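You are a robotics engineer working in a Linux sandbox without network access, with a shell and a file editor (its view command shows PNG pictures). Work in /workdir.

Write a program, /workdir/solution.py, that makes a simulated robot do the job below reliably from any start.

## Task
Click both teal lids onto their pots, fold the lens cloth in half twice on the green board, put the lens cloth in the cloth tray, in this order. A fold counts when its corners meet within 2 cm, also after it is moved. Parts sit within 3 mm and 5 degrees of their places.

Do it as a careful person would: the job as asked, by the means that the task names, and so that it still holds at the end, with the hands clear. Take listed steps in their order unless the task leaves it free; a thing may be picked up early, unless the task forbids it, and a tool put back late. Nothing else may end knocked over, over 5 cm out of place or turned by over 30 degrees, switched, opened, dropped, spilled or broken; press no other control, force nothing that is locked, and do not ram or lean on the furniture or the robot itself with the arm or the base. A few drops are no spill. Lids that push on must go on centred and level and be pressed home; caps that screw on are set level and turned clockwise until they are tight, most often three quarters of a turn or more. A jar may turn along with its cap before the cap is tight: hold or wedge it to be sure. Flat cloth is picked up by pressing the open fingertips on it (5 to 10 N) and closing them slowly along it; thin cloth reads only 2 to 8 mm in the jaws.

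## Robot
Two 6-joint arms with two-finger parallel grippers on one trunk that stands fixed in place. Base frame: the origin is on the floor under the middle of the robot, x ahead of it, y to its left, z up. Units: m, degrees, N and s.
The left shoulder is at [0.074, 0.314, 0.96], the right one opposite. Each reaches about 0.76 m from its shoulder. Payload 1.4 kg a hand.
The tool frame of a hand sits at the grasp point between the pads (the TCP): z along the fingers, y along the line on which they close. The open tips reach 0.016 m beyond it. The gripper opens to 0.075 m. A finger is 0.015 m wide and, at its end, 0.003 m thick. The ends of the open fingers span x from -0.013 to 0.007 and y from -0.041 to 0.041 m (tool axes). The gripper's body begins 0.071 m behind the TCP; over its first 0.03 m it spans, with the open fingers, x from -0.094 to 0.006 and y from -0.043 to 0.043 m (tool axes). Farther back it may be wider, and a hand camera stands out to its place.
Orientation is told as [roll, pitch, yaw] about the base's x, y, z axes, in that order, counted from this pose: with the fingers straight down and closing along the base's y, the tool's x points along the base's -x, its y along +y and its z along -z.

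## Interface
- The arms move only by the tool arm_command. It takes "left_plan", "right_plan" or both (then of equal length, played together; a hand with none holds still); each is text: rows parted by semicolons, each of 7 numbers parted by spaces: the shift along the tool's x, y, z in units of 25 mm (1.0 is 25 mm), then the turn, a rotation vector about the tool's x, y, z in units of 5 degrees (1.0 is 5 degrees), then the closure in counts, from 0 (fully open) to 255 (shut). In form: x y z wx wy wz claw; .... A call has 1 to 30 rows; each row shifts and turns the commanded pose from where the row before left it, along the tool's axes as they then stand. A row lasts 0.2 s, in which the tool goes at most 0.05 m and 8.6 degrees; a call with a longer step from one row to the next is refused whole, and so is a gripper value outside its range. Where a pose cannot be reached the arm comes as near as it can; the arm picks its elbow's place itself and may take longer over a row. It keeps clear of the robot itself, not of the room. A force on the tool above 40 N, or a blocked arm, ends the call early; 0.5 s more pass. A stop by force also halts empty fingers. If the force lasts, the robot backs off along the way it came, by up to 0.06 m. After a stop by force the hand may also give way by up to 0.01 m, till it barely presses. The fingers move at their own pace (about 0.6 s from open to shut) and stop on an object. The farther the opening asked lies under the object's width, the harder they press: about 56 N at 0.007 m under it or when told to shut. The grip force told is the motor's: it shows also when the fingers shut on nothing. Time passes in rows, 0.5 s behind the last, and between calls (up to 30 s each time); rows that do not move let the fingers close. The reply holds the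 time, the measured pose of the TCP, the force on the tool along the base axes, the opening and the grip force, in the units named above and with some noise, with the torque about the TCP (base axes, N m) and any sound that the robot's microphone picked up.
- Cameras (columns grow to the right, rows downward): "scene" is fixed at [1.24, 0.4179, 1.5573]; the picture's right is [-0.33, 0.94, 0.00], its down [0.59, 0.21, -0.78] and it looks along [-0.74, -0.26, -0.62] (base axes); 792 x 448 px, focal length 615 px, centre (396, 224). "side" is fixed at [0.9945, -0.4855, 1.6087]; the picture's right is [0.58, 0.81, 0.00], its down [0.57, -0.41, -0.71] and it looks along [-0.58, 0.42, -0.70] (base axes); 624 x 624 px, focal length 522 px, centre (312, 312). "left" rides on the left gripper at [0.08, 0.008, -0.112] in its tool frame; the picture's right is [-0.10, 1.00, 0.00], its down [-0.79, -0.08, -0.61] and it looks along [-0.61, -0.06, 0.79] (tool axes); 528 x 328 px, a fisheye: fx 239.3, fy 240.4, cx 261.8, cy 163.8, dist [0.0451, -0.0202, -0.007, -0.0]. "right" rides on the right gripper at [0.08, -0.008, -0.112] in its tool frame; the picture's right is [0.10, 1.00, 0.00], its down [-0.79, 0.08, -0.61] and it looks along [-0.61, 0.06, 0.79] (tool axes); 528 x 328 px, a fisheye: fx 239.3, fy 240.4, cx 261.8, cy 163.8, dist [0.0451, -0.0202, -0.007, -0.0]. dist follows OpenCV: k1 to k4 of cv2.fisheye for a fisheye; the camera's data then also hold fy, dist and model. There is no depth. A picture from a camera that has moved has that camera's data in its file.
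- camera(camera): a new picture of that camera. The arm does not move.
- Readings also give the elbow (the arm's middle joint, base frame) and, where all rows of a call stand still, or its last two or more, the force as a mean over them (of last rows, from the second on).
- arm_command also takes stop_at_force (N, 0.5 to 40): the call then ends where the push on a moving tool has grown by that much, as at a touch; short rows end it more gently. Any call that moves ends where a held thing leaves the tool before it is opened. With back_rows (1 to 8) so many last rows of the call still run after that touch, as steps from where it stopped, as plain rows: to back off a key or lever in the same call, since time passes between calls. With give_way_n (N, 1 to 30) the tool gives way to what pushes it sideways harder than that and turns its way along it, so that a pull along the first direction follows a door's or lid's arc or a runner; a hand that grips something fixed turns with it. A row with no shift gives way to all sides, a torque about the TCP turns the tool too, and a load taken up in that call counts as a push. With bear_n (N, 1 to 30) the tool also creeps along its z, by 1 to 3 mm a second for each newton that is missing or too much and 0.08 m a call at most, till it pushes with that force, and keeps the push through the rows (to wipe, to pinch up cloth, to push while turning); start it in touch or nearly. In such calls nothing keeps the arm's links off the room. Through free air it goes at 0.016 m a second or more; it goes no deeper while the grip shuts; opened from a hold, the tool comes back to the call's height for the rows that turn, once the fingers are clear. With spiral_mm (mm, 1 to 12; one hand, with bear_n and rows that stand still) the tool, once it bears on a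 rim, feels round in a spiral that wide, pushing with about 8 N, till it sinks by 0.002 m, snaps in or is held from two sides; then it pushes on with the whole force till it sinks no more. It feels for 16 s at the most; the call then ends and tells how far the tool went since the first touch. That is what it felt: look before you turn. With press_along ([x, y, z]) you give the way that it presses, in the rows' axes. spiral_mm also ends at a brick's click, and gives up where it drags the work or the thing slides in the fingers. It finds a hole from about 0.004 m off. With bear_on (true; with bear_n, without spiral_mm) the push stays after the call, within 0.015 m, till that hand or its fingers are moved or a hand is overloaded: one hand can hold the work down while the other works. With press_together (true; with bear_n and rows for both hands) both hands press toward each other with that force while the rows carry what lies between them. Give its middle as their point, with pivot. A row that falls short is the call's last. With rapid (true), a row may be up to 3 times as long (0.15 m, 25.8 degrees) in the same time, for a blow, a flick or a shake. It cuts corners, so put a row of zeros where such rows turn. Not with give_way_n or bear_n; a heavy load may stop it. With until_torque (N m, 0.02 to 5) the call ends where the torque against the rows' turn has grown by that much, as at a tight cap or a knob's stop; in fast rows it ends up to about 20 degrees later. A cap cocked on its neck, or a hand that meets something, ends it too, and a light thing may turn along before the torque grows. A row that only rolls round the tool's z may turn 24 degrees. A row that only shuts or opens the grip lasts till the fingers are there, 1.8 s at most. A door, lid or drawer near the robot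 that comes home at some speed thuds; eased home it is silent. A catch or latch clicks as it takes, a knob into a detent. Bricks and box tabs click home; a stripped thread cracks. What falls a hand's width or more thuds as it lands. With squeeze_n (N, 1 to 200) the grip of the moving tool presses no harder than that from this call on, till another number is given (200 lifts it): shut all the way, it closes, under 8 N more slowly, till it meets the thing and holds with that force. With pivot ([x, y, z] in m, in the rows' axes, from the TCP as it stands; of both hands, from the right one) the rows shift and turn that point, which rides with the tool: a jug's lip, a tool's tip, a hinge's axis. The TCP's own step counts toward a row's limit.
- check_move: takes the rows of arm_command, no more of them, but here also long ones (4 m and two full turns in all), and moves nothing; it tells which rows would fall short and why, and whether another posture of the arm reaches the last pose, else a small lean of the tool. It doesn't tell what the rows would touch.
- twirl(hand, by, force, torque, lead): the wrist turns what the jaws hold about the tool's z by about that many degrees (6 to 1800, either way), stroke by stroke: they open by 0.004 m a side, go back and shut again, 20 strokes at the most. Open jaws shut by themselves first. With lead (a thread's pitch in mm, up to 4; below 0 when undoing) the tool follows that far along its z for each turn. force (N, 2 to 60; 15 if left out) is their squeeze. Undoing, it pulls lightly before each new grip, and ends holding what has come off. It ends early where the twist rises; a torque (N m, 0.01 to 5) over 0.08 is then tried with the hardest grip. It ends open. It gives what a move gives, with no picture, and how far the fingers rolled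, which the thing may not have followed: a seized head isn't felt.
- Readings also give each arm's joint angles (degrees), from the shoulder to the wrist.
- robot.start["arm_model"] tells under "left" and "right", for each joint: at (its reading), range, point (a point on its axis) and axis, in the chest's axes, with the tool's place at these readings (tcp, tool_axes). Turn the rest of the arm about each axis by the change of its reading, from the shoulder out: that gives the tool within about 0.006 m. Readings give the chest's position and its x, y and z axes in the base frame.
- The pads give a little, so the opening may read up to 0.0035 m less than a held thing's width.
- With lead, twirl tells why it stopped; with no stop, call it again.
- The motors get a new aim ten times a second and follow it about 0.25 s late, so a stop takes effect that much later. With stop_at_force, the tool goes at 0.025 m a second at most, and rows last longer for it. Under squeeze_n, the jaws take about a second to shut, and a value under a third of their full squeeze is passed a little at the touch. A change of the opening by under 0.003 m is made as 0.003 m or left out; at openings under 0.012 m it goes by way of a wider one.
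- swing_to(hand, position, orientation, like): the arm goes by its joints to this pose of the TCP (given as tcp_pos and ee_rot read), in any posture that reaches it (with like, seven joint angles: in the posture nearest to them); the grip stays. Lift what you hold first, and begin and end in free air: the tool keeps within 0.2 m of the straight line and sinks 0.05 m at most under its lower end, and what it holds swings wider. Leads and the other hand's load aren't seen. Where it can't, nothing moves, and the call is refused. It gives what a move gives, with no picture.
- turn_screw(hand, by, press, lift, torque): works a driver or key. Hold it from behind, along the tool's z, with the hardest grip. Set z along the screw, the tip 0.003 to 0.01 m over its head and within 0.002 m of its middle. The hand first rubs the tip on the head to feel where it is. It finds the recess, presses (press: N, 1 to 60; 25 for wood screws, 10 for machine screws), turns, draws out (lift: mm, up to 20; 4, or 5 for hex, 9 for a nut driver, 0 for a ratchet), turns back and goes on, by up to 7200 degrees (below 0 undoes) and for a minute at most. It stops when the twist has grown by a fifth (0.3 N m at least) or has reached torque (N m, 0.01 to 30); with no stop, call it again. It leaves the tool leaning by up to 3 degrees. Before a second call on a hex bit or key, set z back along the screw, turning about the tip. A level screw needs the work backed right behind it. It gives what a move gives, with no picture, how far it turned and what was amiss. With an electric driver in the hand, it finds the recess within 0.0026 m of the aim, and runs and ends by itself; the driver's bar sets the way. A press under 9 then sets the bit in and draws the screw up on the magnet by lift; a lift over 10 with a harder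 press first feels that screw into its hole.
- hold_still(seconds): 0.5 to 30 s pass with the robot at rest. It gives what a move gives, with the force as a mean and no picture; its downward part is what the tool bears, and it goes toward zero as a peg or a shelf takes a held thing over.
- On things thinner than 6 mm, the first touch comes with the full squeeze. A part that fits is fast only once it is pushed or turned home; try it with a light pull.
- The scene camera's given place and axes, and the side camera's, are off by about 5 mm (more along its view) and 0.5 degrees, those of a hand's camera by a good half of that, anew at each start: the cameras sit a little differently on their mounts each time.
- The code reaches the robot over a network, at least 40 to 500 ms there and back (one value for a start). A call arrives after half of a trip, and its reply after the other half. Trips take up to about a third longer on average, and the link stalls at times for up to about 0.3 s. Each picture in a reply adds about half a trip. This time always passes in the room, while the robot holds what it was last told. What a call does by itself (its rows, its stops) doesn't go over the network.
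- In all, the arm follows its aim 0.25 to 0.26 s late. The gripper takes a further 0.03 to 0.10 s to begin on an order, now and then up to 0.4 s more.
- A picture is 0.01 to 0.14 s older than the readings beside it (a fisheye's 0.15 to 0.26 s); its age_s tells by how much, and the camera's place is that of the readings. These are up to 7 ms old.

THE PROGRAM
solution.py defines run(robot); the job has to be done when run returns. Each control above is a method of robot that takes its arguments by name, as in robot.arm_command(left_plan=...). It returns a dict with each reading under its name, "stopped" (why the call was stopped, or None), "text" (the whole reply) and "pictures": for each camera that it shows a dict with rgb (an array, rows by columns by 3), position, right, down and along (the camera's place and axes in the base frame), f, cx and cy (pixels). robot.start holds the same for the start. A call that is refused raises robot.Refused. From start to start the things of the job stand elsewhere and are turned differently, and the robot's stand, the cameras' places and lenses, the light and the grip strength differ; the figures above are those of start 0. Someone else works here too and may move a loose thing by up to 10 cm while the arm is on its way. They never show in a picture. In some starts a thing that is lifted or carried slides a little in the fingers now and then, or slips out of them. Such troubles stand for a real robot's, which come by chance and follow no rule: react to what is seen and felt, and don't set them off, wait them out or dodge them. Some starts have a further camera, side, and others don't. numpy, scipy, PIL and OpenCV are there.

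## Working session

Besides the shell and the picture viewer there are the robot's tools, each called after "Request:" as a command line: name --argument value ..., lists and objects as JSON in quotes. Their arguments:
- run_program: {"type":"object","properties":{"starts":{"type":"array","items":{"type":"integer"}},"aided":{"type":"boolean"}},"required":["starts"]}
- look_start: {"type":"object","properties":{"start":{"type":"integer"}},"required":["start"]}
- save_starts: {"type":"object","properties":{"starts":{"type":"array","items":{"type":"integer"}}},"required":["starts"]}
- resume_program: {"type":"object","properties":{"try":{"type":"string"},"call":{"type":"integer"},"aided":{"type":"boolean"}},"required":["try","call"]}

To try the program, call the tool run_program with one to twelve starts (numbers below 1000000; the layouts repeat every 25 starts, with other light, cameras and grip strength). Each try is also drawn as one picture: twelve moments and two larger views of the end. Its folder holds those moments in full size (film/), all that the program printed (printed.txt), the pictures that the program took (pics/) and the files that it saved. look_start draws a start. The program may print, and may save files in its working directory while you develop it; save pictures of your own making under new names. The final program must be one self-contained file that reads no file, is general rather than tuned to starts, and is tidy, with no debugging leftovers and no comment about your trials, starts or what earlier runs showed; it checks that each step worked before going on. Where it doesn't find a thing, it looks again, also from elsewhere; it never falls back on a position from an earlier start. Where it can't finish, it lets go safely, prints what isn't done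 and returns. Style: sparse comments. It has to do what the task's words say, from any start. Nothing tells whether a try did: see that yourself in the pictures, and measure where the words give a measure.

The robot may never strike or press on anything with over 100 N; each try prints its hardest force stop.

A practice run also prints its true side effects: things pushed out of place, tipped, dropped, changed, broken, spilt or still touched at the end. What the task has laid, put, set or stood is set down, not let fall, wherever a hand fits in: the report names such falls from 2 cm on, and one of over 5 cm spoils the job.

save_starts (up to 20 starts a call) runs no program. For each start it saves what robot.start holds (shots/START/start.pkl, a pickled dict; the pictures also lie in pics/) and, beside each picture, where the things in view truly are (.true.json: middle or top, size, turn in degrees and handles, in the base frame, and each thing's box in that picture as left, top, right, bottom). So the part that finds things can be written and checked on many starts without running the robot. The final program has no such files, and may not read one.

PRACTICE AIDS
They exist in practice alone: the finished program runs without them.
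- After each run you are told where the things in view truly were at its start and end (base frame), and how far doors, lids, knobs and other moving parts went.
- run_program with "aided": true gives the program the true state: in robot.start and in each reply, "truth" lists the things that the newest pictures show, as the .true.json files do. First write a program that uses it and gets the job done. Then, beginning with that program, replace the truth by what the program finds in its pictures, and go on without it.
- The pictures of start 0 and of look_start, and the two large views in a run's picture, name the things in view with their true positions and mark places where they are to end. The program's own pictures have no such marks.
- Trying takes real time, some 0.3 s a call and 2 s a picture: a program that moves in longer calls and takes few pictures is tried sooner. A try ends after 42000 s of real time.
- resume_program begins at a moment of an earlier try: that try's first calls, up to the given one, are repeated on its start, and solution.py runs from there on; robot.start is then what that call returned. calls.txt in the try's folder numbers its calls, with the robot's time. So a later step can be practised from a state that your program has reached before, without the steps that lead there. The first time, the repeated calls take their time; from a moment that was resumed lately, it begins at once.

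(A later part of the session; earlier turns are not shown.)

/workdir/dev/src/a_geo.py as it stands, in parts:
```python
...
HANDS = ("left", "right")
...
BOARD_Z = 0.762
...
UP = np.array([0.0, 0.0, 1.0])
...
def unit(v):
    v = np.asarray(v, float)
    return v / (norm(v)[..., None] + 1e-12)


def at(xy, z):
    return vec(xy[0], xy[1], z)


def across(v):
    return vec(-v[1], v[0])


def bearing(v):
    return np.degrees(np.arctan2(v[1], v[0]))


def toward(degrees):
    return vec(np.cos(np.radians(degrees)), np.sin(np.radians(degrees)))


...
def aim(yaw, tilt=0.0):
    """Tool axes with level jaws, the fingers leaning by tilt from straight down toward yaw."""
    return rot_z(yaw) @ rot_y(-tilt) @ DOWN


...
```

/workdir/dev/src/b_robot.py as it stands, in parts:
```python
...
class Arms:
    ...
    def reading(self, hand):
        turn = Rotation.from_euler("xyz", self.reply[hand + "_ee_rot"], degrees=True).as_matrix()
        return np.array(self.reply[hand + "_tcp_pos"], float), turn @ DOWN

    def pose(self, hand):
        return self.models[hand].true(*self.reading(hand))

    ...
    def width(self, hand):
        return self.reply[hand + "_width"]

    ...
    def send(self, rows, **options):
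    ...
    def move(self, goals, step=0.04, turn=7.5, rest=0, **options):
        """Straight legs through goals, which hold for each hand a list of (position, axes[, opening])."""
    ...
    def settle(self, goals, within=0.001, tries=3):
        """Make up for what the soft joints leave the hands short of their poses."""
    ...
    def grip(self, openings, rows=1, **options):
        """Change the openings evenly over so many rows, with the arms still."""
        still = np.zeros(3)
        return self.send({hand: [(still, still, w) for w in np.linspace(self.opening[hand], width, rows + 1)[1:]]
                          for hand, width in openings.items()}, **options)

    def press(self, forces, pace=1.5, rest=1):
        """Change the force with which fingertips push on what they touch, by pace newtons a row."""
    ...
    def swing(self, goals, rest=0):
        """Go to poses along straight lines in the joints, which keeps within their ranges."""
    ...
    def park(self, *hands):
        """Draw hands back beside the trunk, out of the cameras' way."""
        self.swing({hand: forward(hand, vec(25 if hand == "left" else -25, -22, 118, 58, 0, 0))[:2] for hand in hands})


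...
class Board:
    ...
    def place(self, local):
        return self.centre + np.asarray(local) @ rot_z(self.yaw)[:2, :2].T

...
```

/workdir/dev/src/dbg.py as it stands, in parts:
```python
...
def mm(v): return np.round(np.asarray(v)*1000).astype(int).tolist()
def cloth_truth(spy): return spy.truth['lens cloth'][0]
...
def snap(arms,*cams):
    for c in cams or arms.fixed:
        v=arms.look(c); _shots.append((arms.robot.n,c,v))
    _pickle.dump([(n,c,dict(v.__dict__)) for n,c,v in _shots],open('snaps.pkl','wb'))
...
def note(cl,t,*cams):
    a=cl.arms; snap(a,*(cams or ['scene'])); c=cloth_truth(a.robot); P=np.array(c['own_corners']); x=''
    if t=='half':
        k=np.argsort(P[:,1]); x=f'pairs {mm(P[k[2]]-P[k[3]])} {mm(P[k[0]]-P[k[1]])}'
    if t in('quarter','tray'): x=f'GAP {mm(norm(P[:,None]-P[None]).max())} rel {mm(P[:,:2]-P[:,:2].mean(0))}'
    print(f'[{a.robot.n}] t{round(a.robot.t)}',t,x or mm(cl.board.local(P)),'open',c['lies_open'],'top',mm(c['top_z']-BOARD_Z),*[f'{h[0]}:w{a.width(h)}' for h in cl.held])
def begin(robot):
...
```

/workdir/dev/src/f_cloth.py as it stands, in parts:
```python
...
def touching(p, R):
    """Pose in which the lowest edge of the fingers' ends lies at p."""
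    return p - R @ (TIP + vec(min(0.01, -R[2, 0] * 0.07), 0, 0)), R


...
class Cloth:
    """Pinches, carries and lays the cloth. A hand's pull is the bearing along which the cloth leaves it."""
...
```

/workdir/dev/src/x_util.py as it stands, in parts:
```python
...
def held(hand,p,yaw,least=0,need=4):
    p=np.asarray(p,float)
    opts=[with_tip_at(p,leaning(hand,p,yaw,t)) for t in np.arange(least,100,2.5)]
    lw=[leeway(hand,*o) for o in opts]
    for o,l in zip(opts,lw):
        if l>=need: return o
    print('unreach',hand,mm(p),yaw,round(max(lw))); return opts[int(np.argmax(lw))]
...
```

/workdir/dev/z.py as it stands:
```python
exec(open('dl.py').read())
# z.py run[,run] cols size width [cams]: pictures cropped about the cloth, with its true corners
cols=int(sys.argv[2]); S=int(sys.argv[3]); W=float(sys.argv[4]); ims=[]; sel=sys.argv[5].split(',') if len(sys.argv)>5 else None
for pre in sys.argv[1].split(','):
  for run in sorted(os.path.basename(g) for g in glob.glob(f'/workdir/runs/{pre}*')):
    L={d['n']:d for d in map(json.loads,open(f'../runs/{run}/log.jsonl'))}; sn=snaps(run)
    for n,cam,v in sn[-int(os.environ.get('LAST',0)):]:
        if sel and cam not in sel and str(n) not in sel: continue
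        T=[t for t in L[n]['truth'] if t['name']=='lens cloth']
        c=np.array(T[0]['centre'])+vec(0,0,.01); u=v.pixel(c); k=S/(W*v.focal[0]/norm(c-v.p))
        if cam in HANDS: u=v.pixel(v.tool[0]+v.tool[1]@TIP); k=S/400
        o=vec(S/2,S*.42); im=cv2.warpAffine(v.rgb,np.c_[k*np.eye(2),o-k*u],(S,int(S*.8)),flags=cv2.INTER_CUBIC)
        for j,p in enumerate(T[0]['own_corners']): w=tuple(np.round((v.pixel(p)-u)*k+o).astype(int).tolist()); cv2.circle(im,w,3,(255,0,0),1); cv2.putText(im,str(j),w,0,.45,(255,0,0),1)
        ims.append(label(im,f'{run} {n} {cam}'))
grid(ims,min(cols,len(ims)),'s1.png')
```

View /workdir/dev/s1.png

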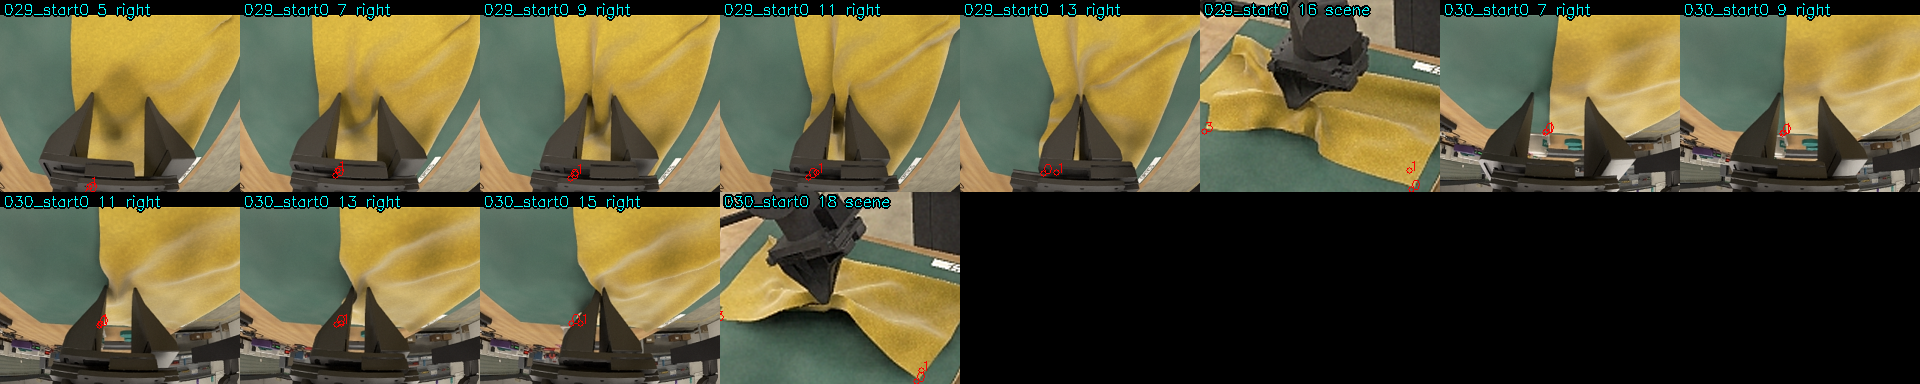

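```bash
cd /workdir/dev; cat > src/e_q.py <<'E'
def scoop(cl,T,width=.045,force=12,rows=6,shift=1):
    """T: hand -> (edge point, outward bearing, inner, yaw, tilt)"""
    arms=cl.arms; O={h:at(toward(t[1]),0) for h,t in T.items()}; Rs={h:aim(t[3],t[4]) for h,t in T.items()}
    C={h:Rs[h][:,1]*np.sign(Rs[h][:,1]@O[h]) for h in T}
    P={h:at(t[0],BOARD_Z)-O[h]*t[2]+C[h]*(width/2) for h,t in T.items()}
    ab=lambda r:{h:touching(P[h]+r*UP,Rs[h]) for h in P}
    arms.swing({h:(*p,width) for h,p in ab(.09).items()}); arms.move({h:[p] for h,p in ab(.02).items()},rest=1); arms.settle(ab(.016),.0015,2)
    arms.move({h:[p] for h,p in ab(.003).items()},step=.008); arms.press({h:-force*UP for h in P},pace=2); d0={h:arms.pose(h)[0]-ab(0)[h][0] for h in P}
    st=arms.send({h:[(arms.asked[h][1].T@(-C[h]*width/2*shift/rows),np.zeros(3),w) for w in np.linspace(width,0,rows+1)[1:]] for h in P},squeeze_n=200)
    for h in P: P[h]=P[h]-C[h]*width/2*shift; print(f'[{arms.robot.n}] scoop',h,'off',mm(d0[h]),mm(arms.pose(h)[0]-ab(0)[h][0]),'w',arms.width(h),(st or '')[:90])
    arms.press({h:0 for h in P},pace=4,rest=0)
    for h in P: arms.asked[h]=arms.reading(h); cl.held[h]=(T[h][3]-T[h][1]-180,T[h][4])
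    return P,Rs
def rigid(cl,P,Rs,path,**k):
    return cl.arms.move({h:[touching(P[h]+np.array(d),Rs[h]) for d in path] for h in P},**k)
def true_box(cl):
    snap(cl.arms,'scene'); c=np.array(cloth_truth(cl.arms.robot)['own_corners'])[:,:2]; k=np.argsort(c[:,1]); r,l=c[k[:2]].mean(0),c[k[2:]].mean(0); w=unit(l-r); o=-across(w)
    b=Board((l+r)/2-o*.079,bearing(o)); return b
def hang2(cl,inner=.028,linner=.028,lyaw=-80,off=.02,shift=1,width=.045,pull=.002,force=12):
    arms=cl.arms; b=true_box(cl); o,w=toward(b.yaw),toward(b.yaw+90)
    P,Rs=scoop(cl,{'left':(b.place((-.079,-off)),b.yaw+180,linner,b.yaw+lyaw,38),'right':(b.place((.079,-off)),b.yaw,inner,b.yaw+88,38)},width,force,shift=shift)
    P['left'][:2]-=pull*o; P['right'][:2]+=pull*o; W=lambda y,z:at(w*y,z)
    rigid(cl,P,Rs,[W(0,.03)],step=.012,rest=1); note(cl,'up','scene')
    rigid(cl,P,Rs,[W(0,.1),W(-.02,.2),W(-.11,.2)],step=.03,rest=3); note(cl,'hang','scene','side')
    rigid(cl,P,Rs,[W(.14,.006)],step=.03,rest=1); note(cl,'quarter','scene')
    arms.grip({h:.03 for h in P},3); rigid(cl,P,Rs,[W(.14,.08)],step=.03); cl.held={}; arms.park(*HANDS); note(cl,'quarter','scene')
E
cat > src/e_p.py <<'E'
def run(robot):
    arms,board=begin(robot); cl=Cloth(arms,board); hang2(cl)
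E
./b e_q.py e_p.py
```

```text
built
```

Request:
resume_program --try "041_start4" --call 80 --aided true

```text
start 4: the program ran to its end; ended at 186 s after 20 calls; force stops 0; side effects: none; picture: runs/043_start4/film.png
truly, at the start (base frame, m): lens pad holder middle [0.509, 0.213, 0.774], turned 112.0 degrees; teal lid middle [0.382, 0.276, 0.756], turned -100.0 degrees; teal lid middle [0.393, 0.153, 0.756], turned -74.0 degrees; lens cloth middle [0.418, -0.41, 0.772], its own corners [[0.516, -0.393, 0.751], [0.463, -0.47, 0.752], [0.437, -0.455, 0.792], [0.312, -0.302, 0.751]], 30% lying open; green board top [0.468, -0.102, 0.762], turned -84.0 degrees; cloth tray top [0.385, 0.45, 0.754], turned -92.0 degrees; cloth tray middle [0.385, 0.45, 0.76], turned -92.0 degrees; green board middle [0.468, -0.102, 0.756], turned -84.0 degrees; memory chip middle [0.604, 0.594, 0.757], turned -90.0 degrees; microchip middle [0.604, 0.646, 0.757], turned -90.0 degrees
truly, at the end (base frame, m): lens pad holder middle [0.509, 0.213, 0.774], turned 112.0 degrees; teal lid middle [0.382, 0.276, 0.756], turned -100.0 degrees; teal lid middle [0.393, 0.153, 0.756], turned -74.0 degrees; lens cloth middle [0.405, -0.033, 0.77], its own corners [[0.486, -0.057, 0.763], [0.461, -0.074, 0.766], [0.485, -0.116, 0.763], [0.479, -0.113, 0.764]], 25% lying open; green board top [0.468, -0.102, 0.762], turned -84.0 degrees; cloth tray top [0.385, 0.45, 0.754], turned -92.0 degrees; cloth tray middle [0.385, 0.45, 0.76], turned -92.0 degrees; antistatic bag middle [0.33, -0.66, 0.761], turned -100.0 degrees; relay middle [0.599, -0.396, 0.765], turned -82.0 degrees; antistatic bag middle [0.5, -0.635, 0.77], turned -78.0 degrees; terminal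 block middle [0.607, -0.438, 0.76], turned -82.0 degrees; capacitor middle [0.614, -0.479, 0.77], turned -82.0 degrees; open parts tray middle [0.625, -0.435, 0.767], turned -82.0 degrees; green board middle [0.468, -0.102, 0.756], turned -84.0 degrees; relay middle [0.635, -0.391, 0.765], turned -82.0 degrees; terminal block middle [0.639, -0.433, 0.76], turned -82.0 degrees
[8] scoop left off [0, 1, 4] [-5, 0, 4] w 0.0048 
[8] scoop right off [-1, -1, 1] [10, 0, 3] w 0.0078 
[11] t173 up [[18, 143], [21, 143], [11, -150], [8, -141]] open 0.42 top 35 l:w0.0017 r:w0.002
[14] t176 hang [[27, -23], [16, -75], [14, -131], [22, -124]] open 0.14 top 212 l:w0.0017 r:w0.002
[16] t179 quarter GAP 59 rel [[8, 32], [-18, 16], [7, -27], [2, -23]] open 0.24 top 28 l:w0.0017 r:w0.002
[20] t186 quarter GAP 59 rel [[8, 33], [-17, 16], [7, -26], [1, -23]] open 0.25 top 29
```

```bash
cd /workdir/dev; LAST=5 python3 z.py 043 5 384 0.36
```

```text
(no output)
```

View /workdir/dev/s1.png

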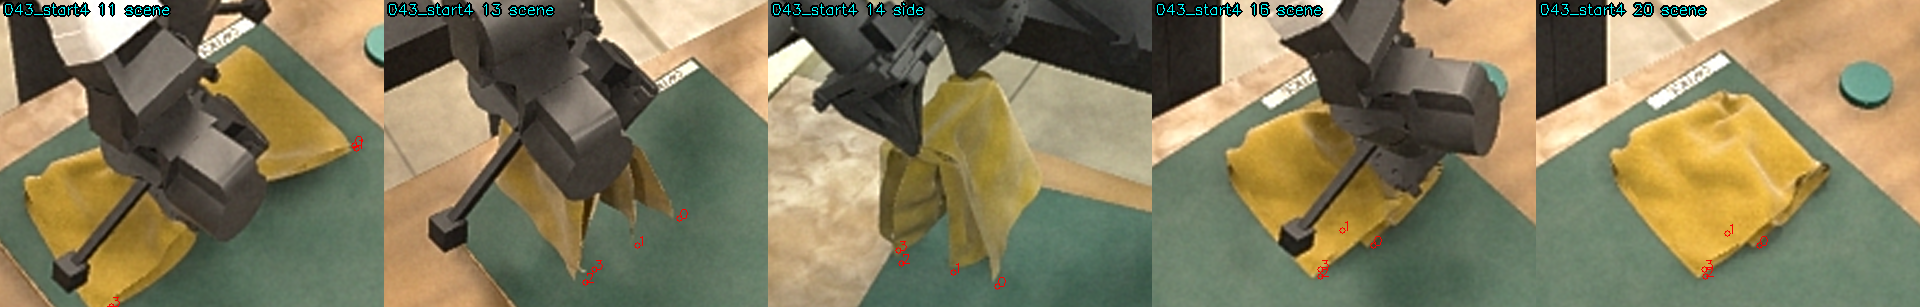

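```bash
cd /workdir/dev; cat >> src/e_q.py <<'E'
def flip1(cl,h='right',inner=.028,x=0,high=.12,tilt=25,over=0,end=1,width=.045,slay=0):
    arms=cl.arms; b=true_box(cl); o,w=toward(b.yaw),toward(b.yaw+90)*end
    P,Rs=scoop(cl,{h:(b.place((x,.158*end)),b.yaw+90*end,inner,b.yaw,tilt)},width); W=lambda y,z:at(w*y,z); r=.158-inner
    arc=[W(-(r+over/2)*(1-np.cos(a)),high*np.sin(a)+.01*a/np.pi) for a in np.radians(np.arange(22.5,181,22.5))]
    for part in(arc[:2],arc[2:4],arc[4:6],arc[6:]): rigid(cl,P,Rs,part,step=.025,rest=1); note(cl,'flip','scene')
    arms.grip({h:.02},2); note(cl,'quarter','scene'); rigid(cl,P,Rs,[arc[-1]+W(-.04,0),arc[-1]+W(-.04,.07)],step=.015); cl.held={}; arms.park(h); note(cl,'quarter','scene','side')
E
cat > src/e_p.py <<'E'
def run(robot):
    arms,board=begin(robot); cl=Cloth(arms,board); flip1(cl)
E
./b e_q.py e_p.py
```

```text
built
```

Request:
resume_program --try "041_start4" --call 80 --aided true

```text
start 4: the program ran to its end; ended at 183 s after 22 calls; force stops 0; side effects: none; picture: runs/044_start4/film.png
truly, at the start (base frame, m): lens pad holder middle [0.509, 0.213, 0.774], turned 112.0 degrees; teal lid middle [0.382, 0.276, 0.756], turned -100.0 degrees; teal lid middle [0.393, 0.153, 0.756], turned -74.0 degrees; lens cloth middle [0.418, -0.41, 0.772], its own corners [[0.516, -0.393, 0.751], [0.463, -0.47, 0.752], [0.437, -0.455, 0.792], [0.312, -0.302, 0.751]], 30% lying open; green board top [0.468, -0.102, 0.762], turned -84.0 degrees; cloth tray top [0.385, 0.45, 0.754], turned -92.0 degrees; cloth tray middle [0.385, 0.45, 0.76], turned -92.0 degrees; green board middle [0.468, -0.102, 0.756], turned -84.0 degrees; memory chip middle [0.604, 0.594, 0.757], turned -90.0 degrees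; microchip middle [0.604, 0.646, 0.757], turned -90.0 degrees
truly, at the end (base frame, m): lens pad holder middle [0.509, 0.213, 0.774], turned 112.0 degrees; teal lid middle [0.382, 0.276, 0.756], turned -100.0 degrees; teal lid middle [0.393, 0.153, 0.756], turned -74.0 degrees; lens cloth middle [0.428, -0.162, 0.767], its own corners [[0.493, -0.249, 0.776], [0.526, -0.072, 0.768], [0.498, -0.264, 0.763], [0.503, -0.246, 0.763]], 33% lying open; green board top [0.468, -0.102, 0.762], turned -84.0 degrees; cloth tray top [0.385, 0.45, 0.754], turned -92.0 degrees; cloth tray middle [0.385, 0.45, 0.76], turned -92.0 degrees; antistatic bag middle [0.33, -0.66, 0.761], turned -100.0 degrees; relay middle [0.599, -0.396, 0.765], turned -82.0 degrees; antistatic bag middle [0.5, -0.635, 0.77], turned -78.0 degrees; terminal block middle [0.607, -0.438, 0.76], turned -82.0 degrees; capacitor middle [0.614, -0.479, 0.77], turned -82.0 degrees; open parts tray middle [0.625, -0.435, 0.767], turned -82.0 degrees; relay middle [0.635, -0.391, 0.765], turned -82.0 degrees; green board middle [0.468, -0.102, 0.756], turned -84.0 degrees; terminal block middle [0.639, -0.433, 0.76], turned -82.0 degrees
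[7] scoop right off [-2, 2, 6] [-3, 15, 6] w 0.0048 
[10] t172 flip [[9, 116], [21, 159], [19, -158], [25, -140]] open 0.48 top 86 r:w0.0017
[12] t174 flip [[20, 14], [10, 156], [19, -158], [25, -140]] open 0.4 top 134 r:w0.0017
[14] t176 flip [[20, -82], [62, 27], [19, -158], [25, -140]] open 0.34 top 101 r:w0.0017
[16] t177 flip [[18, -138], [63, 31], [19, -158], [25, -141]] open 0.33 top 32 r:w0.0017
[18] t179 quarter GAP 194 rel [[-12, -41], [21, 135], [-7, -57], [-2, -38]] open 0.33 top 32 r:w0.0204
[22] t183 quarter GAP 194 rel [[-12, -41], [21, 136], [-7, -56], [-2, -38]] open 0.33 top 31
```

```bash
cd /workdir/dev; LAST=7 python3 z.py 044 4 400 0.36
```

```text
(no output)
```

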